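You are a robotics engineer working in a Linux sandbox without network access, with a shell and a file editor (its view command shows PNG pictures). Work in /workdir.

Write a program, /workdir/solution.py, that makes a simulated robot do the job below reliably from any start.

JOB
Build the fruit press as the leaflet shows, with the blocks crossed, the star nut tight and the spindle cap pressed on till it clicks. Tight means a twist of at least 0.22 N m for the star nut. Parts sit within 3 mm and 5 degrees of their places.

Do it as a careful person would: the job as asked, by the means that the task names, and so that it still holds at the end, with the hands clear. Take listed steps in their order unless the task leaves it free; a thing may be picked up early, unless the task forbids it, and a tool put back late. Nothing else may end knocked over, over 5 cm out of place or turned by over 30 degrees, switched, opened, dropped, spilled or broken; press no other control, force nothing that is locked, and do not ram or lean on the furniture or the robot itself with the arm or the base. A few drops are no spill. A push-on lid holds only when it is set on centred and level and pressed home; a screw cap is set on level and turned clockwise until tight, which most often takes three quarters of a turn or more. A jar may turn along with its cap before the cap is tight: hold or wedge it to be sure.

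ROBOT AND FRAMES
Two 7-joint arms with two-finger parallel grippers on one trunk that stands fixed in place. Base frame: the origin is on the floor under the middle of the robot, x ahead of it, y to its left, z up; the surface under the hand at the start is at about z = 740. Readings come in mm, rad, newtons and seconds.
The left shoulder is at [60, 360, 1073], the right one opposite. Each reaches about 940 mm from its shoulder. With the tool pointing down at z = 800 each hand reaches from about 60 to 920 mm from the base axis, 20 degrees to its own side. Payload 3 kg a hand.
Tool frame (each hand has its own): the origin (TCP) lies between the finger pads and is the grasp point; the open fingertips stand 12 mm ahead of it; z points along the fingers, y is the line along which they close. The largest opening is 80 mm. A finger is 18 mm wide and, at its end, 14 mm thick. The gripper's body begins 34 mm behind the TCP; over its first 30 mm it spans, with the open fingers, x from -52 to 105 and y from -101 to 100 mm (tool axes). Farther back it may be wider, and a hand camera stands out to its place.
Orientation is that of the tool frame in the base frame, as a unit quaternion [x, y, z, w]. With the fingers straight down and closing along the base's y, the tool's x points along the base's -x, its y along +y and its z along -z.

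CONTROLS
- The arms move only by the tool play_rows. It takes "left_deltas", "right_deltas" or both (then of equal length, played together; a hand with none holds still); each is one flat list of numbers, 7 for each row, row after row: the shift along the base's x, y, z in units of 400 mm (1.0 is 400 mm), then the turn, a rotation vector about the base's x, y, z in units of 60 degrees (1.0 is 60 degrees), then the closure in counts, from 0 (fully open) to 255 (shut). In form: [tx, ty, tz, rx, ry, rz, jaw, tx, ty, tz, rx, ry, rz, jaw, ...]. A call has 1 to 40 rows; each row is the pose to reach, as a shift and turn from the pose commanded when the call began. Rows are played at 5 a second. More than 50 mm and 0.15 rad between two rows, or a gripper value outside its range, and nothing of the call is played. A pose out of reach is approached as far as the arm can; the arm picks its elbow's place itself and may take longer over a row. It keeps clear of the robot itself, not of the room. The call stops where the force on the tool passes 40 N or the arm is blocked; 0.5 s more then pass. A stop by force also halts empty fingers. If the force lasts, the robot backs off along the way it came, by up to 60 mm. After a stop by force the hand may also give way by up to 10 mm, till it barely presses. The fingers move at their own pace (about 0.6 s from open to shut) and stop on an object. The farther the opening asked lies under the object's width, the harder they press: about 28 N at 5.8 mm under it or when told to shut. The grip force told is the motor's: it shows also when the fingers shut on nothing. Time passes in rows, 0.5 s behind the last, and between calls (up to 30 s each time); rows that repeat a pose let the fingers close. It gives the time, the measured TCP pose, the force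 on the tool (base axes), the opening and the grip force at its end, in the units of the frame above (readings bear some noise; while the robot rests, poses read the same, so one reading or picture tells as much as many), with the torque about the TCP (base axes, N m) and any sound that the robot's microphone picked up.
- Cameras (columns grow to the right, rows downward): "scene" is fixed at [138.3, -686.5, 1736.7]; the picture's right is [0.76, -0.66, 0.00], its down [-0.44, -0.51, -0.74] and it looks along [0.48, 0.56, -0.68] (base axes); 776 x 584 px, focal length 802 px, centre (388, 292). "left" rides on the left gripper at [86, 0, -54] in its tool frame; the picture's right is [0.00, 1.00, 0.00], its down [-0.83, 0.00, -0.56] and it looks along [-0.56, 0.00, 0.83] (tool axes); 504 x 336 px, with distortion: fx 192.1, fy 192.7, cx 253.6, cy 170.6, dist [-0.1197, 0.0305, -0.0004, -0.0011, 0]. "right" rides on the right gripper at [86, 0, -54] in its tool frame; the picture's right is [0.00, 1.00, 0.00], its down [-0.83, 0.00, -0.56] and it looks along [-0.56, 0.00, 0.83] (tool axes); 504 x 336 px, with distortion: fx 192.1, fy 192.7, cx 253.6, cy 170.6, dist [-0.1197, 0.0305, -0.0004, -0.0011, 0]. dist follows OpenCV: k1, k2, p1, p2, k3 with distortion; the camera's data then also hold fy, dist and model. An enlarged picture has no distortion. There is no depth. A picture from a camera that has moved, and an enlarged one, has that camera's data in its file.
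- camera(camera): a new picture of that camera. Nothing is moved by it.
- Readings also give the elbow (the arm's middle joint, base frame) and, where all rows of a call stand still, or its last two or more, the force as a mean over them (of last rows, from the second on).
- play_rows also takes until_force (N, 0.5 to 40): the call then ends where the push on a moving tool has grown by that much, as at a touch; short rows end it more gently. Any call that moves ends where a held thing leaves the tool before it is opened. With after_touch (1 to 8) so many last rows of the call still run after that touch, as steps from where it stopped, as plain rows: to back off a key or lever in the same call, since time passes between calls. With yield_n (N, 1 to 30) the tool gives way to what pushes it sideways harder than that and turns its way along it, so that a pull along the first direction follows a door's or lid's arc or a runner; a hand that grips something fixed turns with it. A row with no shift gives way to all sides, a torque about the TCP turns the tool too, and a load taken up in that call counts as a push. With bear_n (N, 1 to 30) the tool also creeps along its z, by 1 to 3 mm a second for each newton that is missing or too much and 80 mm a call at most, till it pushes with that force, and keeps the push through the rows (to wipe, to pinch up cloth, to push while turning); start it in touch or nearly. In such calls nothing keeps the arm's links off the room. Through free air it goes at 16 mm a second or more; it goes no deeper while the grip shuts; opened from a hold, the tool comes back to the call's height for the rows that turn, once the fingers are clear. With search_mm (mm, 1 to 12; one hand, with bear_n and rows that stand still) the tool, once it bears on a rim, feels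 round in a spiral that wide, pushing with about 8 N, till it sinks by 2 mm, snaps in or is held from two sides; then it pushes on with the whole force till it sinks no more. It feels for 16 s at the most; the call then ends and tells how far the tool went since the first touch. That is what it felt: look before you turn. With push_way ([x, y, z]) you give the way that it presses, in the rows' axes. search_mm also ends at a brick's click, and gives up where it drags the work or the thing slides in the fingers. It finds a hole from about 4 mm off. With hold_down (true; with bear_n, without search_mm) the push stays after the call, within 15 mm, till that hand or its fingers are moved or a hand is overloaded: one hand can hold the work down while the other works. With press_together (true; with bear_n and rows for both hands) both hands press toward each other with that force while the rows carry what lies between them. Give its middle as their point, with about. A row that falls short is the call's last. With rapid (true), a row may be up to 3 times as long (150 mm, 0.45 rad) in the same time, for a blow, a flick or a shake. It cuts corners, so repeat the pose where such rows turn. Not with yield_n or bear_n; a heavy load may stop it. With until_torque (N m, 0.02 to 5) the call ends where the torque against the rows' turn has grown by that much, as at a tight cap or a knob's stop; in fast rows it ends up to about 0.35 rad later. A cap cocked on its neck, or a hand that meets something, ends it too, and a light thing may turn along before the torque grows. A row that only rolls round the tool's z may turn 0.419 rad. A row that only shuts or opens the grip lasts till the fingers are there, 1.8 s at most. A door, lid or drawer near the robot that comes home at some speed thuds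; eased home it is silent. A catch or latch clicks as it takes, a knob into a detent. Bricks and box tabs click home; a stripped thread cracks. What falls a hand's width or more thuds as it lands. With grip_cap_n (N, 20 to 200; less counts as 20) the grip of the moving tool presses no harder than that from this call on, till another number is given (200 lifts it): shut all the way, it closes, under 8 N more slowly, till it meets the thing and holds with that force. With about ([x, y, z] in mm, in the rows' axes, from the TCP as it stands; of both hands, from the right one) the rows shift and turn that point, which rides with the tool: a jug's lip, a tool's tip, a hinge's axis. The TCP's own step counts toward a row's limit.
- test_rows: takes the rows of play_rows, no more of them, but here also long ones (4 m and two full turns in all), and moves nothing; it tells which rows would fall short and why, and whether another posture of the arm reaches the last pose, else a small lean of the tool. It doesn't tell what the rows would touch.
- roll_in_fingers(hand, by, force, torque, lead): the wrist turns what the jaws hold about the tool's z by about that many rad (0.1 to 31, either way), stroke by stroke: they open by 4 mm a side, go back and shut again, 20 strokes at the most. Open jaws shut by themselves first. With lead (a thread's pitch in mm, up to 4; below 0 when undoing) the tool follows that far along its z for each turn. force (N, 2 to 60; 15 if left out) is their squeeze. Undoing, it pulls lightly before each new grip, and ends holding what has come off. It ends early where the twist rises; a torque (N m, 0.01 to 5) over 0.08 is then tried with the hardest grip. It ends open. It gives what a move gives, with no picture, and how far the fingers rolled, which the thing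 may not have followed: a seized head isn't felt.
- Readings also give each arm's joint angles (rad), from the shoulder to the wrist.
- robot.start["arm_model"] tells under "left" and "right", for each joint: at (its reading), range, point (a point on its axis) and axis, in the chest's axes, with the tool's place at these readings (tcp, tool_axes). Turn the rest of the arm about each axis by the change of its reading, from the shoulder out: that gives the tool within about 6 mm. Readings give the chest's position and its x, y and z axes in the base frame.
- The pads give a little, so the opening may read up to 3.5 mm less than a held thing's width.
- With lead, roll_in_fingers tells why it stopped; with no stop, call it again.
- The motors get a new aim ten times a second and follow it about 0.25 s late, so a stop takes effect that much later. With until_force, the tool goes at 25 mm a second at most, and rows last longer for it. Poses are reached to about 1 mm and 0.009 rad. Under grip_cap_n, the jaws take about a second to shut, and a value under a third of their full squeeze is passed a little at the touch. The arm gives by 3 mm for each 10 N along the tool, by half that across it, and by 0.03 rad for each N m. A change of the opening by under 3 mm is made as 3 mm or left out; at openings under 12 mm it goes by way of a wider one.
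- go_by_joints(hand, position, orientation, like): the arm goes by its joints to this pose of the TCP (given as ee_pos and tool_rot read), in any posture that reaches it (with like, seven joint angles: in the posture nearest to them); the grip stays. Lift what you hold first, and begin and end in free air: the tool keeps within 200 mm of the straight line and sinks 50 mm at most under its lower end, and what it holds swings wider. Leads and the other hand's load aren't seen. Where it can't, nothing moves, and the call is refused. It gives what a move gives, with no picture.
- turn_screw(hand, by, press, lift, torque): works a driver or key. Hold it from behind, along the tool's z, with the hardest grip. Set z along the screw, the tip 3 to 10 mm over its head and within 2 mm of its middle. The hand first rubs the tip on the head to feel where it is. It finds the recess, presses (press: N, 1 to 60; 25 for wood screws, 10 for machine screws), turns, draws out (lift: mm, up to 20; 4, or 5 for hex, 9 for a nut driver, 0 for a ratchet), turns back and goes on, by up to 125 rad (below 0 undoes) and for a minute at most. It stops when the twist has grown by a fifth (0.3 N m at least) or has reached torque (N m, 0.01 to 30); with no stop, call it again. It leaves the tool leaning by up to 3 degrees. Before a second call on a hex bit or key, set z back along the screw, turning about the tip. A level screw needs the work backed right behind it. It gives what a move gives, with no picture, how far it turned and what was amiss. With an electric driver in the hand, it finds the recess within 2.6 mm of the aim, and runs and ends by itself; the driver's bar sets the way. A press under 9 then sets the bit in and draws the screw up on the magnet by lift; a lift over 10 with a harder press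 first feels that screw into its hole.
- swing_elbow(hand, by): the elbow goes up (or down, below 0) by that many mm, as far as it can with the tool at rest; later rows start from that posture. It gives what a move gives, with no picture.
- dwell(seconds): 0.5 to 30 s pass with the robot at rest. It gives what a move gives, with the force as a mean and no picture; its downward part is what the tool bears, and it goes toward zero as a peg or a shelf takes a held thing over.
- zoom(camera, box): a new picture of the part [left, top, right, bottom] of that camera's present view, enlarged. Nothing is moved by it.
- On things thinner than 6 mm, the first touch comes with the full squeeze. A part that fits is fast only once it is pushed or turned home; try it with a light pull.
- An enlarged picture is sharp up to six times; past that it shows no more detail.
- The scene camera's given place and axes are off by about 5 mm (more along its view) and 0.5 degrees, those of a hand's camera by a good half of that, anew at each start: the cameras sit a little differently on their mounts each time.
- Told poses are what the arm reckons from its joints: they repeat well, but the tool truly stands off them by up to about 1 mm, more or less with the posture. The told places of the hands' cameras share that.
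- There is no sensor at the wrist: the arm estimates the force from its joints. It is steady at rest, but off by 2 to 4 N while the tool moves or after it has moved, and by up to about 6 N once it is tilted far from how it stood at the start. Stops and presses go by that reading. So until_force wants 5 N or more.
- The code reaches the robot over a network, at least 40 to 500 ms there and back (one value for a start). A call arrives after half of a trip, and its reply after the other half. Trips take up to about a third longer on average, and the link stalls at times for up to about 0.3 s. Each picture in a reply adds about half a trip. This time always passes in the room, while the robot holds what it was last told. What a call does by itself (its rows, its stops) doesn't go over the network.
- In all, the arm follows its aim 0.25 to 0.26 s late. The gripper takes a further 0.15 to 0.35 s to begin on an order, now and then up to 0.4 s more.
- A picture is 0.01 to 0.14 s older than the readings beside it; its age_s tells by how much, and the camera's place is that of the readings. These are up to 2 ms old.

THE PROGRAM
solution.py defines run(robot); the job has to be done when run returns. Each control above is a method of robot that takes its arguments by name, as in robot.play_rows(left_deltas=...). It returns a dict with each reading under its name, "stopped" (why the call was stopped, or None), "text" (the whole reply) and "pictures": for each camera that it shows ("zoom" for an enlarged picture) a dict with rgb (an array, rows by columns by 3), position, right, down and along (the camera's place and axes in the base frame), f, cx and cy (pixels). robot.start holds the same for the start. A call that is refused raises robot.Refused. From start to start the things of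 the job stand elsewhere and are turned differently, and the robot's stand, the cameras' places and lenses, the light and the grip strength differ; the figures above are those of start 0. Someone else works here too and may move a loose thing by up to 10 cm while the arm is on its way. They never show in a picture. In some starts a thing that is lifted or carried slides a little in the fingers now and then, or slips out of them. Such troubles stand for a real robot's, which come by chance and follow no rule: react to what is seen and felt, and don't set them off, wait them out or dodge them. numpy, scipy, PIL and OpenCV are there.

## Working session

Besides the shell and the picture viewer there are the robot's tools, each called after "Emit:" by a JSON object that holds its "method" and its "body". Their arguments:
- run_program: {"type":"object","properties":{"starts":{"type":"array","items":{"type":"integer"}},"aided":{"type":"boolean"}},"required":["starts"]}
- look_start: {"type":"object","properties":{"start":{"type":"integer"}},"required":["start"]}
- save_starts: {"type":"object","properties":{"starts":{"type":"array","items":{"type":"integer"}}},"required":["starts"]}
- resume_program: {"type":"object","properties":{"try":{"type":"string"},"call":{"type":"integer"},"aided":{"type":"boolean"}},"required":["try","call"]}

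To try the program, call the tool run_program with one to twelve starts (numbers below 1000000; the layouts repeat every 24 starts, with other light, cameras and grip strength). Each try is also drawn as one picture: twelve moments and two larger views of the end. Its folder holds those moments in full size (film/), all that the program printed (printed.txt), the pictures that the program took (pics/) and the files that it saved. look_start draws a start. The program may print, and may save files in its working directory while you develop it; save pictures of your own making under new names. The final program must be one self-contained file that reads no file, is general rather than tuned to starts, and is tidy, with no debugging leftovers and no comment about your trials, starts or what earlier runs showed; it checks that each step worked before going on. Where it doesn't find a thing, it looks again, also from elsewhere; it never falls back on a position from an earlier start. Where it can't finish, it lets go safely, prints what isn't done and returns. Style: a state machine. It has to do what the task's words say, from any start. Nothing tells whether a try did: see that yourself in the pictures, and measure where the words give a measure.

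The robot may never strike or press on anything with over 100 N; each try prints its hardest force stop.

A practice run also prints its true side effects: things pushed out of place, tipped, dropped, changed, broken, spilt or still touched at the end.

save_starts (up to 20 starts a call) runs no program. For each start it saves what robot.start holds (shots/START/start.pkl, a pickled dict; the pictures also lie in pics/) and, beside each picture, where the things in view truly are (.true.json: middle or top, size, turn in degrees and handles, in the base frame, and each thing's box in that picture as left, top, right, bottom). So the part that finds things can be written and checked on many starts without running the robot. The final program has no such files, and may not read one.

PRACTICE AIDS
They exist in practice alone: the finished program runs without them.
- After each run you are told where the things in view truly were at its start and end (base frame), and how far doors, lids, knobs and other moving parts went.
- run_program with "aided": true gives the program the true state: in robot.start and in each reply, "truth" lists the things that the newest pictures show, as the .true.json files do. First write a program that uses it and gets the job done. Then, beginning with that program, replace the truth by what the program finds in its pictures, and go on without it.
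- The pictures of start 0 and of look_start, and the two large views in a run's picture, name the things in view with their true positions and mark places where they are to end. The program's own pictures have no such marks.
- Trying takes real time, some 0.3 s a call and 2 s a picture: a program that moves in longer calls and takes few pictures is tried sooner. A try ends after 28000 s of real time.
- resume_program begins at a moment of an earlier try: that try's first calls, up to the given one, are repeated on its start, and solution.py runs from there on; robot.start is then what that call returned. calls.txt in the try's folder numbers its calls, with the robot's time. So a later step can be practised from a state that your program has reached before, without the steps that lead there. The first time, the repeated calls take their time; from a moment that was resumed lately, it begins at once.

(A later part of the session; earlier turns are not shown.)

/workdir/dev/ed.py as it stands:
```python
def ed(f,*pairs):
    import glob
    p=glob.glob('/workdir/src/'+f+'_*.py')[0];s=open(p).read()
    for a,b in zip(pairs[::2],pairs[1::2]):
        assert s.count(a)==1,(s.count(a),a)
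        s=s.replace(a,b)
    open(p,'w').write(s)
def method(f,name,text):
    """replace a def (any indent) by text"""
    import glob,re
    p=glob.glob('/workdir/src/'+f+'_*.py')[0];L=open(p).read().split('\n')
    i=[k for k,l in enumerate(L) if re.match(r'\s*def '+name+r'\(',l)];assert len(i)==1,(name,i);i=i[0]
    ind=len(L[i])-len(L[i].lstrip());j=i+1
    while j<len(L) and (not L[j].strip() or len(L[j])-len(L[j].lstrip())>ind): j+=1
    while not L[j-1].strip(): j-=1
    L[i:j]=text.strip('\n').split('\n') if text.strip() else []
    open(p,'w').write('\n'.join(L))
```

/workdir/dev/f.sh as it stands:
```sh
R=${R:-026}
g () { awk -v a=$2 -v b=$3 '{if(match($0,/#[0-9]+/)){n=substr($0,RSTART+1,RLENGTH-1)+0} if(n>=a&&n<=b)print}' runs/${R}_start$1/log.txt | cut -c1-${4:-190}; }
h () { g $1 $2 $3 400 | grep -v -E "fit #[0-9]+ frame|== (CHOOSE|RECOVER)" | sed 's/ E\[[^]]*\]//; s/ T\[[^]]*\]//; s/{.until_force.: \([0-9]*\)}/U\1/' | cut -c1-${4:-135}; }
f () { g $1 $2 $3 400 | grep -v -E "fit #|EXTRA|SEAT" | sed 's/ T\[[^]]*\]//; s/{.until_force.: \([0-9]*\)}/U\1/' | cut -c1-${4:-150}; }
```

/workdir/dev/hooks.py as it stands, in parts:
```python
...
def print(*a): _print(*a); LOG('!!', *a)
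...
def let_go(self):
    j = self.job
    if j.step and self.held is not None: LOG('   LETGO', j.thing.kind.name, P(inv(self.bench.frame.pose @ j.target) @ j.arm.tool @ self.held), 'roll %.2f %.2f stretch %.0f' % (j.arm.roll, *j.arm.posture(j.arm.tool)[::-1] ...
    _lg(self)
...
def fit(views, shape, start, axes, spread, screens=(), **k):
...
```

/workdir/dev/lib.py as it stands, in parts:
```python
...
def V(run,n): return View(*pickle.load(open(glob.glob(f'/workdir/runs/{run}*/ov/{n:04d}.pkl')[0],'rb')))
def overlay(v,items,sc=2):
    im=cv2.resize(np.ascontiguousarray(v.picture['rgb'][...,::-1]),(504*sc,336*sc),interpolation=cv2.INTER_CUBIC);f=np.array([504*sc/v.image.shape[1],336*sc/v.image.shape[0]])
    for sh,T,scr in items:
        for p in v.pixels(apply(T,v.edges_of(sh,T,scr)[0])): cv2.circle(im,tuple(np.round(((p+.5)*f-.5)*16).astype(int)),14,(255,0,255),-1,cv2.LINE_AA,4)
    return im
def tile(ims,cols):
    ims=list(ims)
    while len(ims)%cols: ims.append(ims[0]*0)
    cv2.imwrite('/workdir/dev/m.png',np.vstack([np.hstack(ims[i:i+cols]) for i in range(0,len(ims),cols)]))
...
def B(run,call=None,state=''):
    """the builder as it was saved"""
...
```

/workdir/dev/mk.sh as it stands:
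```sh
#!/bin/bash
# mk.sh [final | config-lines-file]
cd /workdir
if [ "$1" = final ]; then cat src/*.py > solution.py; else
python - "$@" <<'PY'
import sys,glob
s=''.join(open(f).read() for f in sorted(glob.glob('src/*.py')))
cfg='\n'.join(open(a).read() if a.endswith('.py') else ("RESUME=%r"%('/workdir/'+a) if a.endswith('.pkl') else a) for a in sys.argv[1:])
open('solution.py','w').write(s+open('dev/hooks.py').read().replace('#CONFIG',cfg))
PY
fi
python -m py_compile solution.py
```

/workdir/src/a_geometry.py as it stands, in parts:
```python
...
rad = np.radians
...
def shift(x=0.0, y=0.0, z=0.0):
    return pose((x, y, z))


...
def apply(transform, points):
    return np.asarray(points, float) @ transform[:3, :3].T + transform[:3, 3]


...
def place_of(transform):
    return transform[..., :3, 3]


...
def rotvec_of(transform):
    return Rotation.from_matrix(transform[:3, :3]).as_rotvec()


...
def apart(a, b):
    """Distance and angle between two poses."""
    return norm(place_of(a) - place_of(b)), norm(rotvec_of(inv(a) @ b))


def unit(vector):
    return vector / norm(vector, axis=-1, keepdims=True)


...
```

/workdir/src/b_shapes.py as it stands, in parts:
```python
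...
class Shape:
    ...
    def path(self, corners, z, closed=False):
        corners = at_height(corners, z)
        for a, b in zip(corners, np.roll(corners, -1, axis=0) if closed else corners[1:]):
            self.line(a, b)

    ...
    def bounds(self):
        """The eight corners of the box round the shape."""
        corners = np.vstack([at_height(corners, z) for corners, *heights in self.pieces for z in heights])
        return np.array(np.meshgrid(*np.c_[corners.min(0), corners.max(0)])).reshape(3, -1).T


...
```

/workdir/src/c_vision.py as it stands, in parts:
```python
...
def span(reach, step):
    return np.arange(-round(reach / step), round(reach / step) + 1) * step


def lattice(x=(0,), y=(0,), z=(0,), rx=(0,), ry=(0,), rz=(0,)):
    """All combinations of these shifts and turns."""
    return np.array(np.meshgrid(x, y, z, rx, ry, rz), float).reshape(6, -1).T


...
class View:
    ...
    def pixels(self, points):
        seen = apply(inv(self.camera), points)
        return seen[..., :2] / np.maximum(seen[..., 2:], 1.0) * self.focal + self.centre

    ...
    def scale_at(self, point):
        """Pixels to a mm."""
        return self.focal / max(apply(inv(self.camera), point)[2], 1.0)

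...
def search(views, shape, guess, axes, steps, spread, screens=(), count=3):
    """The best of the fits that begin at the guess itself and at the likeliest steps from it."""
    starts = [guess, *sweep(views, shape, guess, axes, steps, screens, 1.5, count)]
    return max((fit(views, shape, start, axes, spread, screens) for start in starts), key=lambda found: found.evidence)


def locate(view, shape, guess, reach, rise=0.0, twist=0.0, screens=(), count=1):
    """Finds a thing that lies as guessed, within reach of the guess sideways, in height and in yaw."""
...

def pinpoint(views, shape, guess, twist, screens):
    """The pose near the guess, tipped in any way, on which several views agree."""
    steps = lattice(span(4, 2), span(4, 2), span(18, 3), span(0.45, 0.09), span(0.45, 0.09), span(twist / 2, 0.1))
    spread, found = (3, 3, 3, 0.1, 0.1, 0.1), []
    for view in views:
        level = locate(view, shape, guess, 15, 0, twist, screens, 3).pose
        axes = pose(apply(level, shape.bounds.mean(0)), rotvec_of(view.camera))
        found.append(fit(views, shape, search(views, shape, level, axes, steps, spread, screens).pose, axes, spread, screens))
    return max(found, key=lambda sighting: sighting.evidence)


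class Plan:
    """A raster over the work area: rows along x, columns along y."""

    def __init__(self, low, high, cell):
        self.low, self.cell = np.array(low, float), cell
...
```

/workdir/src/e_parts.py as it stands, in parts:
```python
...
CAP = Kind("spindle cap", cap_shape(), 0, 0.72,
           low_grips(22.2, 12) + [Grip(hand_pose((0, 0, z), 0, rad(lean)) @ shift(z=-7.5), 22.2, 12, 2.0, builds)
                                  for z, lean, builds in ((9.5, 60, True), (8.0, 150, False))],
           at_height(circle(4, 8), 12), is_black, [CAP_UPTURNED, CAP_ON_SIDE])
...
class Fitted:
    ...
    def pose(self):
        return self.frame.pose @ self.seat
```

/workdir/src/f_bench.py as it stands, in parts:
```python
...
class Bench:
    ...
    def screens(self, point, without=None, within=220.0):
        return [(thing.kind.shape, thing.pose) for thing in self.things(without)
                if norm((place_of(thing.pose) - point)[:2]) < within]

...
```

Emit:
{"method": "resume_program", "body": {"try": "029_start46", "call": 548}}

```text
start 46: the program ran to its end; ended at 2589 s after 868 calls; force stops 0; side effects: none; picture: runs/031_start46/film.png
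truly, at the start (base frame, mm): fruit press frame middle [740.0, 78.0, 833.0], turned -80.0 degrees; press stave middle [820.0, 440.0, 790.0], turned 0.0 degrees; press stave middle [820.0, 390.0, 790.0], turned 0.0 degrees; press stave middle [820.0, 340.0, 790.0], turned 0.0 degrees; press stave middle [820.0, 290.0, 790.0], turned 0.0 degrees; press stave middle [820.0, 240.0, 790.0], turned 0.0 degrees; press stave middle [745.0, 440.0, 790.0], turned 0.0 degrees; press stave middle [745.0, 390.0, 790.0], turned 0.0 degrees; press stave middle [745.0, 340.0, 790.0], turned 0.0 degrees; press stave middle [745.0, 290.0, 790.0], turned 0.0 degrees; press stave middle [745.0, 240.0, 790.0], turned 0.0 degrees; drain plate middle [806.0, -123.0, 753.0], turned -89.0 degrees; half plate middle [838.0, -249.0, 767.0], turned -89.0 degrees; press block middle [706.0, -125.0, 753.0], turned -89.0 degrees; half plate middle [758.0, -251.0, 767.0], turned -89.0 degrees; press block middle [641.0, -127.0, 753.0], turned -89.0 degrees
truly, at the end (base frame, mm): fruit press frame middle [630.0, 69.0, 833.0], turned -80.0 degrees; press stave middle [661.0, 120.0, 840.0], turned -26.0 degrees; press stave middle [587.0, 43.0, 840.0], turned 117.0 degrees; press stave middle [626.0, 125.0, 840.0], turned 10.0 degrees; press stave middle [581.0, 77.0, 840.0], turned 81.0 degrees; press stave middle [596.0, 109.0, 840.0], turned 45.0 degrees; press stave middle [685.0, 96.0, 840.0], turned 118.0 degrees; press stave middle [612.0, 19.0, 840.0], turned -27.0 degrees; press stave middle [645.0, 15.0, 840.0], turned 10.0 degrees; press stave middle [691.0, 62.0, 840.0], turned 82.0 degrees; press stave middle [676.0, 31.0, 840.0], turned 46.0 degrees; drain plate middle [637.0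, 70.0, 809.0], turned -99.0 degrees; half plate middle [661.0, 74.0, 827.0], turned -80.0 degrees; press block middle [636.0, 70.0, 877.0], turned -80.0 degrees; half plate middle [614.0, 67.0, 827.0], turned 100.0 degrees; press block middle [636.0, 70.0, 859.0], turned 10.0 degrees
insert: the right arm stopped on its way: stopped in row 5 (right hand): the held thing left the tool; the commanded pose is now the measured one
pick: the spindle cap doesn't show where it was
pick: the spindle cap doesn't show where it was
examine: the spindle cap is not there
examine: the spindle cap is not there
examine: the spindle cap is not there
examine: the spindle cap is not there
examine: the spindle cap is not there
examine: the spindle cap is not there
examine: the spindle cap is not there
examine: the spindle cap is not there
examine: the spindle cap is not there
examine: the spindle cap is not there
examine: the spindle cap is not there
pick: the spindle cap doesn't show where it was
pick: the spindle cap doesn't show where it was
examine: the spindle cap is not there
pick: the spindle cap doesn't show where it was
examine: the spindle cap is not there
examine: the spindle cap is not there
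examine: the spindle cap is not there
pick: the spindle cap doesn't show where it was
Not done: a spindle cap is not in place; the cap has not clicked
built 17 calls 1416 t 2589.1
```

```bash
cd /workdir; grep -n -E "^==|^!!|found|examined" runs/031_start46/log.txt | grep -v -E "CHOOSE|TIGHTEN|RECOVER" | cut -c1-200 | head -48; grep -E "spindle cap|found" runs/029_start46/log.txt | head -8 | cut -c1-330
```

```text
1:== SURVEY #548 t0 cpu1
28:   found [('frame', [636, 71, 740]), ('drain plate', [636, 71, 798]), ('half plate', [636, 71, 802]), ('half plate', [636, 71, 804]), ('block', [636, 71, 851]), ('rack', [784, 340, 750]), ('spindle
30:== EXAMINE #586 t1041 cpu76
45:   examined (719.0 -196.3 758.8|65.1 75.1 75.2)
47:== PICK #595 t1084 cpu86 block right grip 4 (719.0 -196.3 758.8|65.1 75.1 75.2) -> (664.5 -112.2 785.0|90.7 52.4 -90.7) cost 5.0
57:== SET_DOWN #604 t1110 cpu88
77:== PICK #617 t1133 cpu90 block right grip 6 (664.9 -111.1 786.8|90.8 52.3 -90.8) -> (660.0 -240.0 742.0|-0.0 -0.0 -90.0) cost 3.1
88:== SET_DOWN #626 t1150 cpu93
103:== PICK #636 t1166 cpu94 block right grip 0 (660.3 -239.3 745.5|-0.0 0.0 90.0) -> (0.0 0.0 128.0|-0.0 -0.0 0.0) cost 0.6
113:== INSERT #645 t1181 cpu97
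115:!! insert: the right arm stopped on its way: stopped in row 5 (right hand): the held thing left the tool; the commanded pose is now the measured one
119:== SURVEY #648 t1186 cpu97
130:   found [('frame', [636, 71, 740]), ('drain plate', [636, 71, 798]), ('half plate', [636, 71, 802]), ('half plate', [636, 71, 804]), ('block', [636, 71, 851]), ('rack', [784, 340, 750]), ('spindl
132:== EXAMINE #662 t1208 cpu99
144:   examined (672.3 -189.9 743.4|-0.0 -0.1 97.7)
146:== PICK #670 t1221 cpu107 block right grip 0 (672.3 -189.9 743.4|-0.0 -0.1 97.7) -> (0.0 0.0 128.0|-0.0 -0.0 0.0) cost 0.6
157:== INSERT #680 t1247 cpu111
174:== VERIFY #690 t1267 cpu112
182:== PICK #693 t1270 cpu112 washer left grip 4 (893.9 147.9 742.0|0.0 -0.0 130.0) -> (0.0 0.0 146.0|-0.0 0.0 -50.0) cost 3.9
196:== INSERT #706 t1297 cpu113
218:== VERIFY #720 t1323 cpu114
227:== PICK #723 t1326 cpu114 star nut left grip 3 (902.1 441.0 742.0|0.0 0.0 -135.1) -> (-0.0 0.0 167.0|0.0 -0.0 0.0) cost 1.9
240:== INSERT #734 t1349 cpu122
258:== VERIFY #745 t1367 cpu123
420:== PICK #869 t1646 cpu127 spindle cap left grip 2 (579.0 480.1 742.0|-0.0 0.0 -60.0) -> (-0.0 0.0 178.0|0.0 -0.0 -40.0) cost 0.3
425:!! pick: the spindle cap doesn't show where it was
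429:== EXAMINE #874 t1660 cpu129
444:   examined (578.2 475.8 742.0|-21.4 -11.6 -51.3)
446:== PICK #883 t1674 cpu131 spindle cap left grip 3 (578.2 475.8 742.0|-19.7 -15.6 -71.0) -> (-0.0 0.0 178.0|0.0 -0.0 -40.0) cost 0.8
454:!! pick: the spindle cap doesn't show where it was
457:== SURVEY #889 t1688 cpu133
466:   found [('frame', [637, 71, 740]), ('drain plate', [637, 71, 798]), ('half plate', [637, 71, 802]), ('half plate', [637, 71, 804]), ('block', [637, 71, 851]), ('block', [637, 71, 868]), ('washer
468:== EXAMINE #901 t1706 cpu134
484:!! examine: the spindle cap is not there
487:== SURVEY #913 t1727 cpu136
498:   found [('frame', [637, 71, 740]), ('drain plate', [637, 71, 798]), ('half plate', [637, 71, 802]), ('half plate', [637, 71, 804]), ('block', [637, 71, 851]), ('block', [637, 71, 868]), ('washer
500:== EXAMINE #927 t1750 cpu137
517:!! examine: the spindle cap is not there
520:== SURVEY #939 t1771 cpu139
531:   found [('frame', [637, 71, 740]), ('drain plate', [637, 71, 798]), ('half plate', [637, 71, 802]), ('half plate', [637, 71, 804]), ('block', [637, 71, 851]), ('block', [637, 71, 868]), ('washer
533:== EXAMINE #953 t1793 cpu140
553:!! examine: the spindle cap is not there
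556:== SURVEY #965 t1814 cpu142
567:   found [('frame', [637, 71, 740]), ('drain plate', [637, 71, 798]), ('half plate', [637, 71, 802]), ('half plate', [637, 71, 804]), ('block', [637, 71, 851]), ('block', [637, 71, 868]), ('washer
569:== EXAMINE #979 t1836 cpu143
591:!! examine: the spindle cap is not there
594:== SURVEY #991 t1858 cpu145
605:   found [('frame', [637, 71, 740]), ('drain plate', [637, 71, 798]), ('half plate', [637, 71, 802]), ('half plate', [637, 71, 804]), ('block', [637, 71, 851]), ('block', [637, 71, 868]), ('washer
   found [('frame', [743, 80, 742])] []
   found [('frame', [746, 79, 740]), ('rack', [784, 340, 750]), ('drain plate', [806, -126, 742]), ('half plate', [734, -249, 742]), ('half plate', [815, -250, 742]), ('block', [705, -124, 742]), ('block', [639, -129, 742]), ('spindle cap', [579, 480, 742]), ('star nut', [902, 441, 742]), ('washer', [894, 148, 742])] ['(893.9 14
   found [('frame', [636, 71, 740]), ('drain plate', [636, 71, 798]), ('half plate', [636, 71, 802]), ('half plate', [636, 71, 804]), ('block', [636, 71, 851]), ('rack', [784, 340, 750]), ('spindle cap', [579, 480, 742]), ('star nut', [902, 441, 742]), ('washer', [894, 148, 742])] ['(893.9 147.9 742.0|0.0 0.0 0.0)']
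   found [('frame', [636, 71, 740]), ('drain plate', [636, 71, 798]), ('half plate', [636, 71, 802]), ('half plate', [636, 71, 804]), ('block', [636, 71, 851]), ('rack', [784, 340, 750]), ('spindle cap', [579, 480, 742]), ('star nut', [902, 441, 742]), ('washer', [894, 148, 742])] ['(893.9 147.9 742.0|0.0 0.0 0.0)']
   found [('frame', [636, 71, 740]), ('drain plate', [636, 71, 798]), ('half plate', [636, 71, 802]), ('half plate', [636, 71, 804]), ('block', [636, 71, 851]), ('rack', [784, 340, 750]), ('spindle cap', [579, 480, 742]), ('star nut', [902, 441, 742]), ('washer', [894, 148, 742]), ('block', [510, 386, 742])] ['(510.1 386.0 742.0
   found [('frame', [636, 71, 740]), ('drain plate', [636, 71, 798]), ('half plate', [636, 71, 802]), ('half plate', [636, 71, 804]), ('block', [636, 71, 851]), ('rack', [784, 340, 750]), ('spindle cap', [579, 480, 742]), ('star nut', [902, 441, 742]), ('washer', [894, 148, 742])] ['(893.9 147.9 742.0|0.0 0.0 0.0)']
   found [('frame', [636, 71, 740]), ('drain plate', [636, 71, 798]), ('half plate', [636, 71, 802]), ('half plate', [636, 71, 804]), ('block', [636, 71, 851]), ('rack', [784, 340, 750]), ('spindle cap', [579, 480, 742]), ('star nut', [902, 441, 742]), ('washer', [894, 148, 742])] ['(893.9 147.9 742.0|0.0 0.0 0.0)']
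   found [('frame', [636, 71, 740]), ('drain plate', [636, 71, 798]), ('half plate', [636, 71, 802]), ('half plate', [636, 71, 804]), ('block', [636, 71, 851]), ('rack', [784, 340, 750]), ('spindle cap', [579, 480, 742]), ('star nut', [902, 441, 742]), ('washer', [894, 148, 742])] ['(893.9 147.9 742.0|0.0 0.0 0.0)']
```

View /workdir/runs/031_start46/film.png

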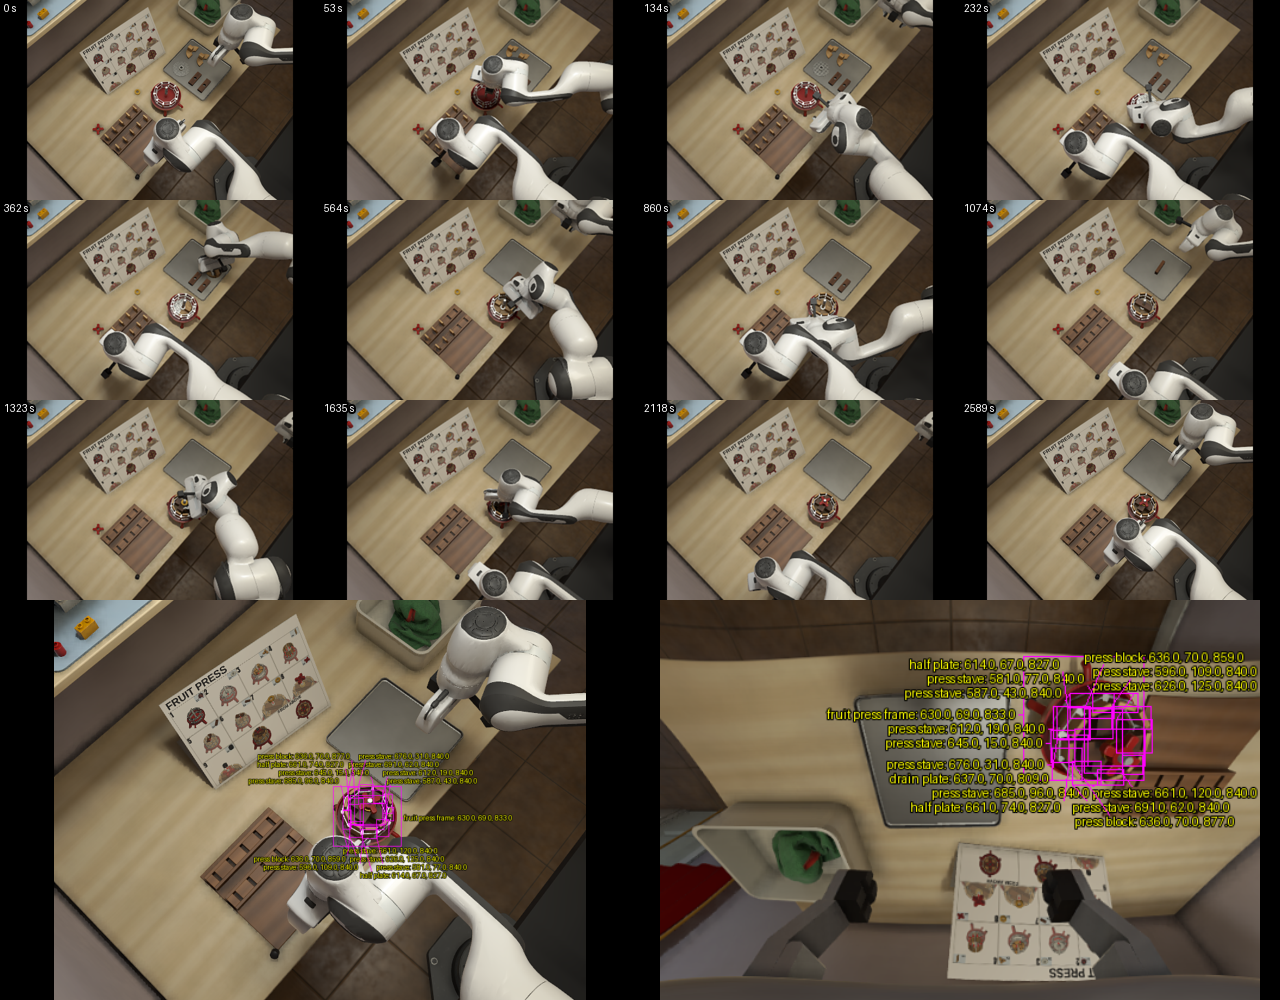

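```bash
cd /workdir; R=031; . dev/f.sh; g 46 869 890 130 | grep -v rows; cat dev/v6.py; python dev/v6.py 031_start46 872 877 880 883 886 888 2>&1 | tail -1; ls runs/031_start46/ov | grep pkl | awk '$1>"0869" && $1<"0915"' | tr '\n' ' '
```

```text
== CHOOSE #869 t1646 cpu127
== PICK #869 t1646 cpu127 spindle cap left grip 2 (579.0 480.1 742.0|-0.0 0.0 -60.0) -> (-0.0 0.0 178.0|0.0 -0.0 -40.0) cost 0.3
  #871 go_by_joints {'hand': 'right', 'position': array([ 430.23, -421.41, 1060.06]), 'orientation': array([-0.71,  0.71,  0.  ,  
    fit #873 spindle 0.51/90 (578.9 481.5 743.8|-0.0 -0.0 -60.0)
!! pick: the spindle cap doesn't show where it was
== RECOVER #873 t1656 cpu128
== CHOOSE #874 t1660 cpu128
== EXAMINE #874 t1660 cpu129
    fit #877 spindle 0.22/91 (579.4 480.4 742.0|-0.0 0.0 -60.0)
    fit #877 spindle 0.36/91 (580.6 481.2 742.0|-0.0 -0.0 -60.0)
    fit #877 spindle 0.55/272 (578.2 475.7 741.9|-21.4 -11.0 -50.8)
    fit #880 spindle 0.34/91 (578.3 480.5 742.0|0.0 -0.0 -60.0)
    fit #880 spindle 0.36/92 (577.7 481.2 742.0|-0.0 0.0 -60.0)
    fit #880 spindle 0.43/91 (580.3 490.8 742.0|0.0 -0.0 -60.0)
    fit #883 spindle 0.34/91 (579.0 480.2 742.0|-0.0 -0.0 -60.0)
    fit #883 spindle 0.36/91 (579.3 480.3 742.0|-0.0 -0.0 -60.0)
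   examined (578.2 475.8 742.0|-21.4 -11.6 -51.3)
== CHOOSE #883 t1674 cpu131
== PICK #883 t1674 cpu131 spindle cap left grip 3 (578.2 475.8 742.0|-19.7 -15.6 -71.0) -> (-0.0 0.0 178.0|0.0 -0.0 -40.0) cost 0.
    fit #886 spindle 0.81/85 (578.7 477.0 744.6|-19.7 -15.6 -71.0)
    fit #886 spindle 0.83/86 (578.7 477.0 744.7|-19.7 -15.6 -71.0)
    fit #888 spindle 0.38/89 (578.7 476.1 743.3|-19.7 -15.6 -71.0)
    fit #888 spindle 0.51/89 (578.9 476.4 745.2|-19.7 -15.6 -71.0)
!! pick: the spindle cap doesn't show where it was
== RECOVER #888 t1685 cpu133
== SURVEY #889 t1688 cpu133
import cv2,numpy as np,sys
r=sys.argv[1];ims=[cv2.resize(cv2.imread('/workdir/runs/%s/ov/%04d.jpg'%(r,int(n))),(756,504)) for n in sys.argv[2:]]
c=2 if len(ims)<=4 else 3
if c==3: ims=[cv2.resize(i,(600,400),interpolation=cv2.INTER_AREA) for i in ims]
while len(ims)%c: ims.append(ims[0]*0)
cv2.imwrite('/workdir/dev/m.png',np.vstack([np.hstack(ims[i:i+c]) for i in range(0,len(ims),c)]))

0873.pkl 0877.pkl 0880.pkl 0883.pkl 0886.pkl 0888.pkl 0892.pkl 0894.pkl 0899.pkl 0901.pkl 0906.pkl 0909.pkl 0912.pkl 
```

```bash
cd /workdir; python dev/v6.py 031_start46 873 877 880 883 886 888
```

```text
(no output)
```

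View /workdir/dev/m.png

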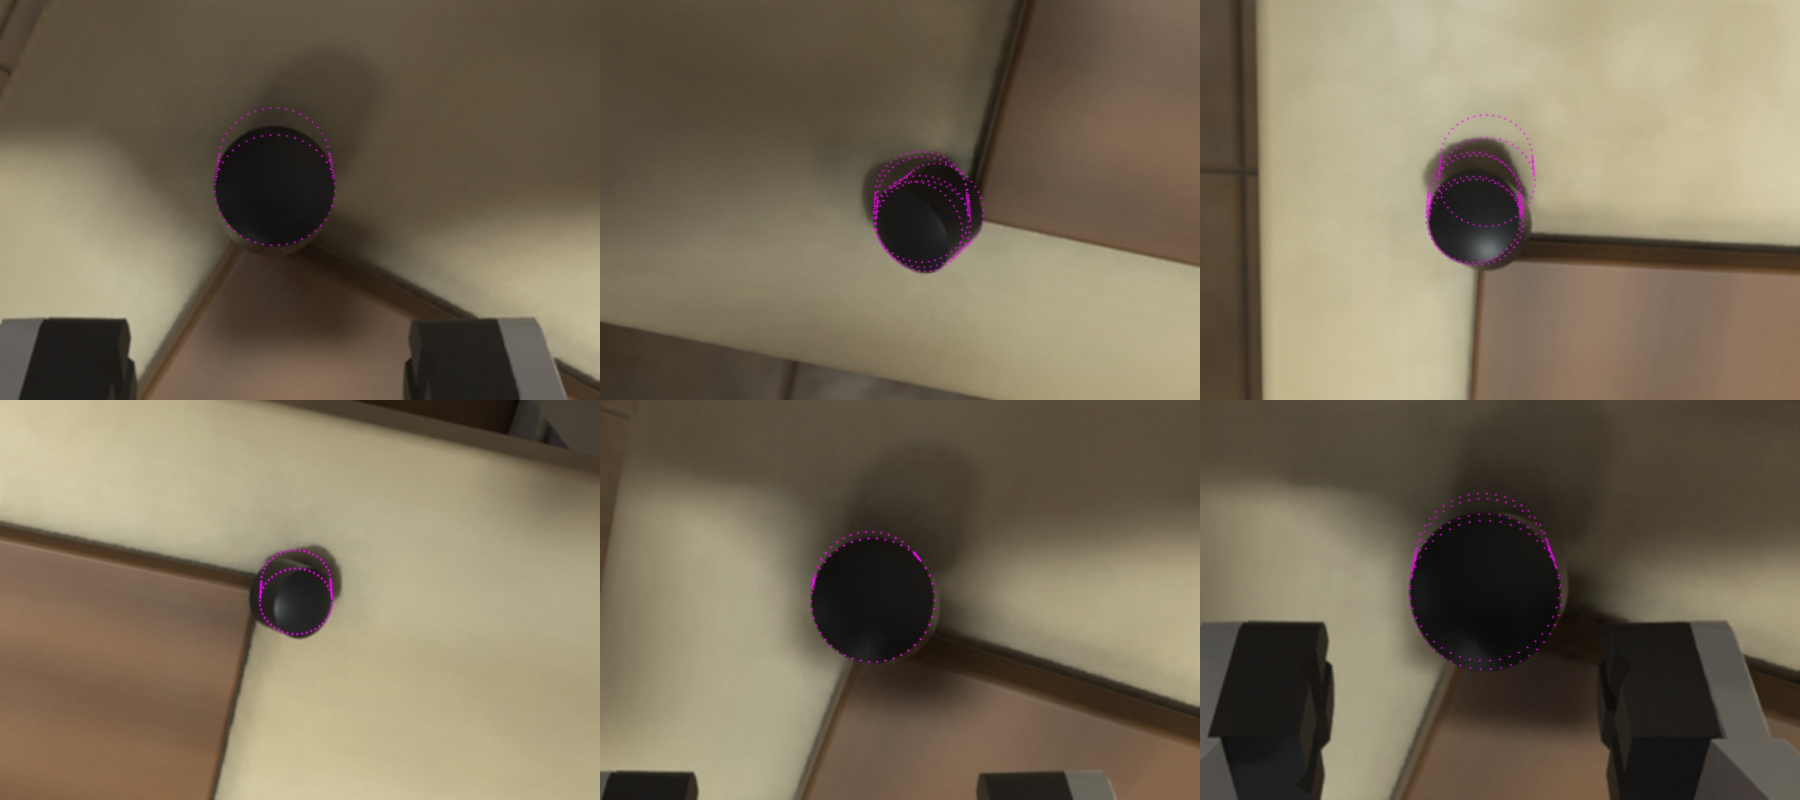

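```bash
cd /workdir; ls -d runs/*start22* ; grep -h -o "('spindle cap', \[[^]]*\])" runs/*start22/log.txt | head -3; cat > dev/t.py <<'EOF'
from lib import *
ns=sorted(int(os.path.basename(f)[:4]) for f in glob.glob('/workdir/runs/031_start46/ov/*.pkl'))
ims=[]
for n in [877,880,883,906,909,912]:
    v=V('031_start46',n);c=v.pixels(np.array([579,479,750.]));r=22*v.scale_at(np.array([579,479,750.]))
    M=np.array([[200/r,0,200-c[0]*200/r],[0,200/r,200-c[1]*200/r]])
    im=cv2.warpAffine(v.picture['rgb'][...,::-1].copy(),M,(400,400),flags=cv2.INTER_CUBIC)
    ims.append((255*(im/255.)**0.5).astype(np.uint8)); print(n,place_of(v.camera))
tile(ims,3)
EOF
cd dev; python t.py
```

```text
runs/027_start22
('spindle cap', [579, 479, 742])
('spindle cap', [579, 479, 742])
('spindle cap', [579, 479, 742])
877 [ 715.25  511.24 1039.64]
880 [ 571.4   619.53 1040.63]
883 [ 442.98  449.16 1040.43]
906 [ 715.23  510.73 1040.33]
909 [ 572.6   619.74 1040.33]
912 [ 442.98  449.54 1040.23]
```

View /workdir/dev/m.png

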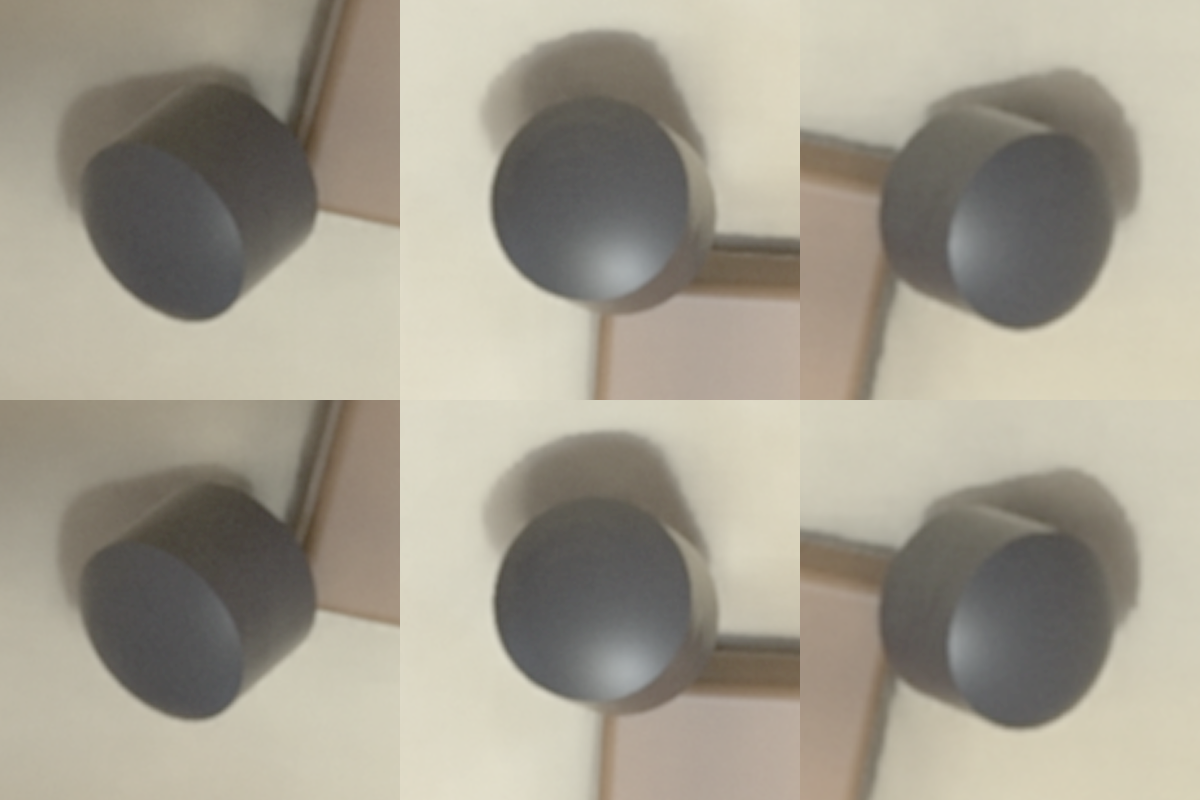

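```bash
cd /workdir; tail -5 runs/027_start22/printed.txt | cut -c1-200; export OMP_NUM_THREADS=1 OPENBLAS_NUM_THREADS=1; cat > dev/t.py <<'EOF'
from lib import *
views=[V('031_start46',n) for n in [877,880,883]]
b=B('031_start46/',874,'examine'); th=b.suspect; scr=b.bench.screens(th.middle,without=th)
def Q(T): return '%s axis %s tilt %.1f'%(place_of(T).round(1),T[:3,2].round(2),np.degrees(np.arccos(T[2,2])))
for tilt in (20,30,40):
  for z in (744,748):
    T=pose((578,476,z),rad(tilt)*unit(np.array([-0.9,-0.3,0])))
    ax=shift(*apply(T,(0,0,8)))
    for _ in range(3):
        s=fit(views,CAP.shape,T,ax,(3,3,3,.1,.1,.1),scr,(8,6,4,3,2)); T=s.pose
    print(tilt,z,Q(T),s.score,s.closure,s.count)
ims=[overlay(v,[(CAP.shape,T,scr)],1) for v in views+[V('031_start46',n) for n in (873,886,888)]]
tile(ims,3)
print([v.scale_at(th.middle) for v in views])
for n in (873,886,888):
    s=locate(V('031_start46',n),CAP.shape,T,3,1,0,scr); print(n,s.score,Q(s.pose))
EOF
cd dev; python t.py
```

```text
no hand can bring a washer to its place
no hand can bring a washer to its place
no hand can bring a washer to its place
Not done: a washer is not in place; a star nut is not in place; a spindle cap is not in place; the star nut is not tight; the cap has not clicked
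built 15 calls 627 t 1089.3
20 744 [578.1 476.2 743.1] axis [0.   0.41 0.91] tilt 24.0 0.49407114624505927 0.2857142857142857 253
20 748 [578.2 476.2 743.1] axis [0.   0.41 0.91] tilt 24.0 0.5059760956175299 0.2619047619047619 251
30 744 [581.7 475.5 746.8] axis [-0.28  0.54  0.8 ] tilt 37.2 0.7709090909090909 0.5882352941176471 275
30 748 [581.7 475.5 746.8] axis [-0.28  0.54  0.8 ] tilt 37.1 0.7563636363636363 0.5588235294117647 275
40 744 [581.5 475.6 746.4] axis [-0.27  0.53  0.8 ] tilt 36.4 0.7090163934426229 0.5833333333333334 244
40 748 [581.7 475.5 746.7] axis [-0.28  0.53  0.8 ] tilt 37.0 0.7745454545454545 0.625 275
[np.float64(3.526201239673581), np.float64(3.5107848658934193), np.float64(2.6874012120447177)]
873 0.9318181818181818 [582.2 475.1 746.5] axis [-0.28  0.53  0.8 ] tilt 37.0
886 0.9318181818181818 [582.  475.5 746.6] axis [-0.28  0.53  0.8 ] tilt 37.0
888 0.8837209302325582 [582.  475.7 747.3] axis [-0.28  0.53  0.8 ] tilt 37.0
```

View /workdir/dev/m.png

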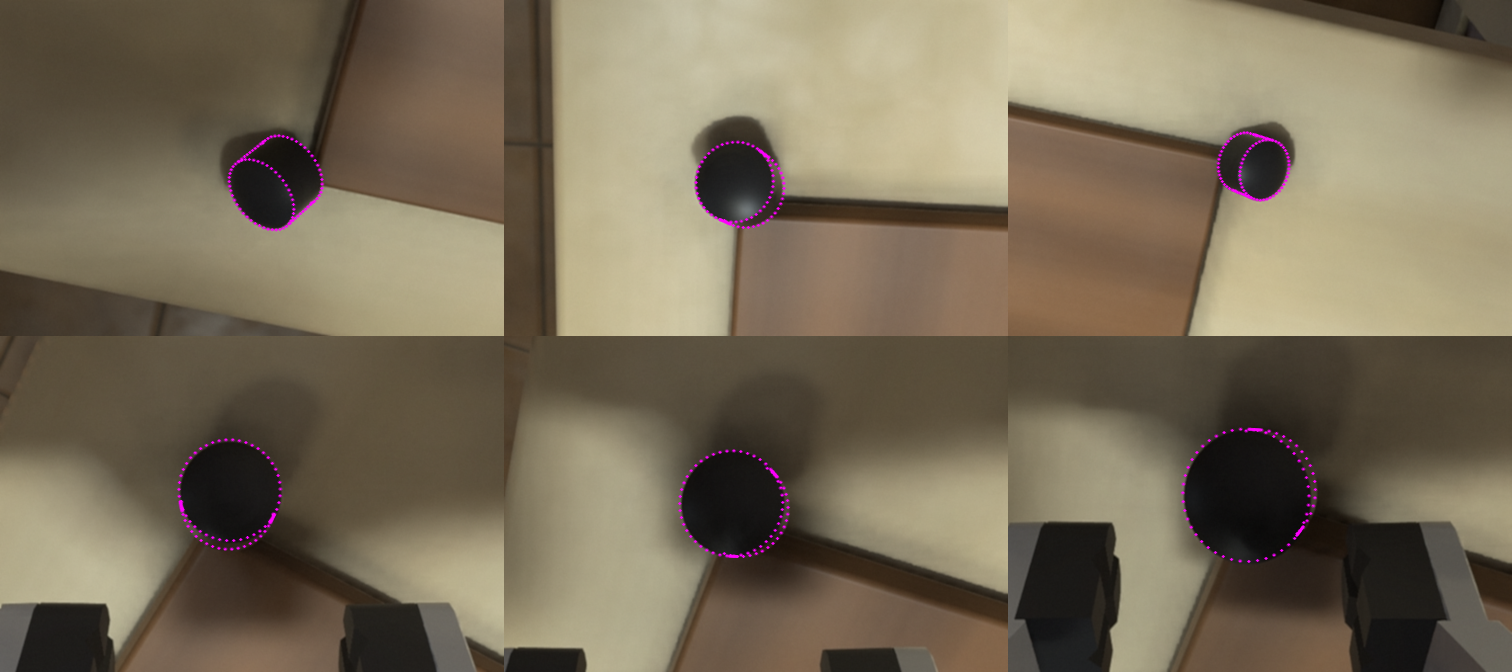

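```bash
cd /workdir; export OMP_NUM_THREADS=1 OPENBLAS_NUM_THREADS=1; cat > dev/e6.py <<'EOF'
from lib import *
import re
def Q(T): return '%s ax%s'%(place_of(T).round(0),T[:3,2].round(2))
def pin2(views, shape, guess, twist, screens):
    steps = lattice(span(4, 2), span(4, 2), span(18, 3), span(0.45, 0.09), span(0.45, 0.09), span(twist / 2, 0.1))
    spread = (3, 3, 3, 0.1, 0.1, 0.1)
    def best_from(starts):
        found = []
        for view, start in starts:
            axes = pose(apply(start, shape.bounds.mean(0)), rotvec_of(view.camera))
            found.append(fit(views, shape, search(views, shape, start, axes, steps, spread, screens).pose, axes, spread, screens))
        return max(found, key=lambda sighting: sighting.evidence)
    a = best_from((view, locate(view, shape, guess, 15, 0, twist, screens, 3).pose) for view in views)
    b = best_from((view, a.pose) for view in views)
    return a,b
for run in sys.argv[1:]:
  for f in sorted(glob.glob(f'/workdir/runs/{run}*/st/*_examine.pkl'))[:14]:
    d=f.split('/')[3];n=int(os.path.basename(f)[:4])
    try: b=B(d+'/',n,'examine')
    except Exception as e: print(d,n,'x');continue
    th=getattr(b,'suspect',None) or b.job.thing
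    ns=[k for k in sorted(int(os.path.basename(g)[:4]) for g in glob.glob(f'/workdir/runs/{d}/ov/*.pkl')) if k>n][:3]
    if len(ns)<3 or th.pose is None: continue
    views=[V(d,k) for k in ns];t=time.time()
    a,c=pin2(views,th.kind.shape,th.pose,0 if th.is_round else .2,b.bench.screens(th.middle,without=th))
    print(d,n,th.kind.name[:7],'%.2f %.2f'%(a.score,a.closure),Q(a.pose),'| %.2f %.2f'%(c.score,c.closure),'%.1f %.0f'%(apart(a.pose,c.pose)[0],np.degrees(np.arccos(min(1,a.pose[:3,2]@c.pose[:3,2])))),'%.0fs'%(time.time()-t),flush=True)
EOF
cd dev; (python e6.py 031 > /tmp/a.txt 2>&1 &) ; python e6.py 029 > /tmp/b.txt 2>&1; sleep 20; cat /tmp/a.txt /tmp/b.txt
```

```text
031_start46 586 block 0.93 0.89 [ 719. -196.  759.] ax[0.99 0.14 0.  ] | 0.93 0.89 0.0 0 17s
031_start46 662 block 0.96 0.86 [ 672. -190.  743.] ax[-0. -0.  1.] | 0.96 0.86 0.0 0 16s
031_start46 874 spindle 0.53 0.39 [578. 476. 742.] ax[-0.02  0.4   0.92] | 0.77 0.62 6.0 18 4s
031_start46 901 spindle 0.52 0.33 [578. 476. 743.] ax[-0.    0.4   0.92] | 0.78 0.59 5.0 19 4s
031_start46 927 spindle 0.51 0.37 [579. 476. 743.] ax[-0.01  0.4   0.91] | 0.73 0.38 4.9 18 4s
031_start46 953 spindle 0.44 0.32 [578. 476. 742.] ax[-0.02  0.33  0.94] | 0.63 0.25 6.5 21 4s
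031_start46 979 spindle 0.50 0.33 [578. 476. 742.] ax[-0.02  0.38  0.92] | 0.65 0.33 5.8 19 4s
031_start46 1005 spindle 0.52 0.34 [579. 476. 743.] ax[-0.02  0.39  0.92] | 0.71 0.46 4.7 18 4s
031_start46 1031 spindle 0.48 0.24 [578. 476. 742.] ax[-0.02  0.38  0.92] | 0.71 0.40 5.7 19 4s
031_start46 1057 spindle 0.49 0.27 [578. 476. 744.] ax[-0.01  0.4   0.92] | 0.66 0.51 5.2 20 4s
031_start46 1083 spindle 0.49 0.21 [578. 476. 742.] ax[-0.02  0.4   0.92] | 0.69 0.35 5.7 18 4s
031_start46 1109 spindle 0.52 0.30 [578. 476. 743.] ax[-0.    0.4   0.92] | 0.75 0.41 5.0 19 4s
031_start46 1135 spindle 0.51 0.36 [578. 476. 743.] ax[-0.01  0.4   0.92] | 0.76 0.56 5.3 19 3s
031_start46 1161 spindle 0.52 0.31 [578. 476. 742.] ax[-0.03  0.4   0.91] | 0.71 0.38 5.7 17 4s
029_start36 523 star nu 0.80 0.64 [541. 186. 744.] ax[-0.21  0.    0.98] | 0.80 0.64 0.0 0 25s
029_start36 716 spindle 0.88 0.77 [845. 166. 746.] ax[ 0.55 -0.01  0.83] | 0.87 0.76 0.0 0 4s
029_start38 301 stave 0.85 0.77 [821. 140. 750.] ax[-0.  0.  1.] | 0.84 0.74 0.1 0 12s
029_start40 138 half pl 0.78 0.69 [ 733. -390.  744.] ax[0.01 0.01 1.  ] | 0.79 0.69 0.0 0 19s
029_start41 526 star nu 0.72 0.56 [676. 242. 744.] ax[ 0.01 -0.21  0.98] | 0.72 0.57 0.0 0 23s
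029_start43 86 spindle 0.06 0.00 [539.  59. 729.] ax[-0.37  0.1   0.92] | 0.24 0.00 8.3 40 4s
029_start43 109 spindle 0.92 0.84 [570. -34. 741.] ax[ 0. -0.  1.] | 0.92 0.84 0.0 0 4s
029_start43 213 half pl 0.87 0.75 [ 807. -331.  744.] ax[0.01 0.   1.  ] | 0.87 0.75 0.0 0 19s
029_start43 236 half pl 0.86 0.72 [ 807. -331.  745.] ax[0.01 0.   1.  ] | 0.86 0.73 0.0 0 18s
029_start43 274 half pl 0.79 0.69 [ 732. -328.  745.] ax[ 0.02 -0.    1.  ] | 0.79 0.69 0.0 0 19s
029_start43 649 star nu 0.82 0.73 [566. 365. 744.] ax[-0.24  0.    0.97] | 0.82 0.72 0.0 0 24s
029_start45 130 half pl 0.15 0.05 [ 747. -290.  744.] ax[-0.3  -0.02  0.95] | 0.16 0.05 0.1 0 18s
029_start45 156 half pl 0.80 0.69 [ 736. -230.  743.] ax[ 0.01 -0.    1.  ] | 0.81 0.69 0.0 0 18s
029_start45 524 block 0.97 0.90 [ 703. -153.  743.] ax[-0. -0.  1.] | 0.97 0.89 0.0 0 16s
```

```bash
cd /workdir; cat > dev/t.py <<'EOF'
from ed import *
method('c','pinpoint','''
def pinpoint(views, shape, guess, twist, screens):
    """The pose near the guess, tipped in any way, on which several views agree."""
    steps = lattice(span(4, 2), span(4, 2), span(18, 3), span(0.45, 0.09), span(0.45, 0.09), span(twist / 2, 0.1))
    spread = (3, 3, 3, 0.1, 0.1, 0.1)
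    starts = [locate(view, shape, guess, 15, 0, twist, screens, 3).pose for view in views]
    for _ in range(2):
        found = []
        for view, start in zip(views, starts):
            axes = pose(apply(start, shape.bounds.mean(0)), rotvec_of(view.camera))
            found.append(fit(views, shape, search(views, shape, start, axes, steps, spread, screens).pose, axes, spread, screens))
        best = max(found, key=lambda sighting: sighting.evidence)
        starts = [best.pose] * len(views)
    return best
''')
EOF
cd dev; python t.py; cd ..; sed -n '866,872p' runs/031_start46/calls.txt | cut -c1-150; dev/mk.sh runs/031_start46/st/0869_choose.pkl
```

```text
866 1641.4 s play_rows
867 1642.7 s play_rows
868 1643.9 s play_rows
869 1646.0 s play_rows
870 1648.2 s play_rows
871 1653.5 s go_by_joints
872 1656.0 s play_rows
```

Emit:
{"method": "resume_program", "body": {"try": "031_start46", "call": 869}}

```text
start 46: the program ran to its end; ended at 1723 s after 45 calls; force stops 0; side effects: none; picture: runs/032_start46/film.png
truly, at the start (base frame, mm): fruit press frame middle [740.0, 78.0, 833.0], turned -80.0 degrees; press stave middle [820.0, 440.0, 790.0], turned 0.0 degrees; press stave middle [820.0, 390.0, 790.0], turned 0.0 degrees; press stave middle [820.0, 340.0, 790.0], turned 0.0 degrees; press stave middle [820.0, 290.0, 790.0], turned 0.0 degrees; press stave middle [820.0, 240.0, 790.0], turned 0.0 degrees; press stave middle [745.0, 440.0, 790.0], turned 0.0 degrees; press stave middle [745.0, 390.0, 790.0], turned 0.0 degrees; press stave middle [745.0, 340.0, 790.0], turned 0.0 degrees; press stave middle [745.0, 290.0, 790.0], turned 0.0 degrees; press stave middle [745.0, 240.0, 790.0], turned 0.0 degrees; drain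 plate middle [806.0, -123.0, 753.0], turned -89.0 degrees; half plate middle [838.0, -249.0, 767.0], turned -89.0 degrees; press block middle [706.0, -125.0, 753.0], turned -89.0 degrees; half plate middle [758.0, -251.0, 767.0], turned -89.0 degrees; press block middle [641.0, -127.0, 753.0], turned -89.0 degrees
truly, at the end (base frame, mm): fruit press frame middle [631.0, 71.0, 833.0], turned -91.0 degrees; press stave middle [670.0, 115.0, 840.0], turned -37.0 degrees; press stave middle [583.0, 54.0, 840.0], turned 106.0 degrees; press stave middle [637.0, 127.0, 840.0], turned -1.0 degrees; press stave middle [583.0, 89.0, 840.0], turned 70.0 degrees; press stave middle [604.0, 116.0, 840.0], turned 34.0 degrees; press stave middle [690.0, 87.0, 840.0], turned 107.0 degrees; press stave middle [603.0, 25.0, 840.0], turned -38.0 degrees; press stave middle [635.0, 15.0, 840.0], turned -2.0 degrees; press stave middle [689.0, 52.0, 840.0], turned 71.0 degrees; press stave middle [668.0, 24.0, 840.0], turned 35.0 degrees; drain plate middle [637.0, 70.0, 809.0], turned -110.0 degrees; half plate middle [661.0, 69.0, 827.0], turned -91.0 degrees; press block middle [660.0, -241.0, 753.0], turned 90.0 degrees; half plate middle [614.0, 72.0, 827.0], turned 89.0 degrees; press block middle [637.0, 70.0, 859.0], turned -1.0 degrees
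pick: the spindle cap doesn't show where it was
The fruit press is built.
built 18 calls 914 t 1722.5
```

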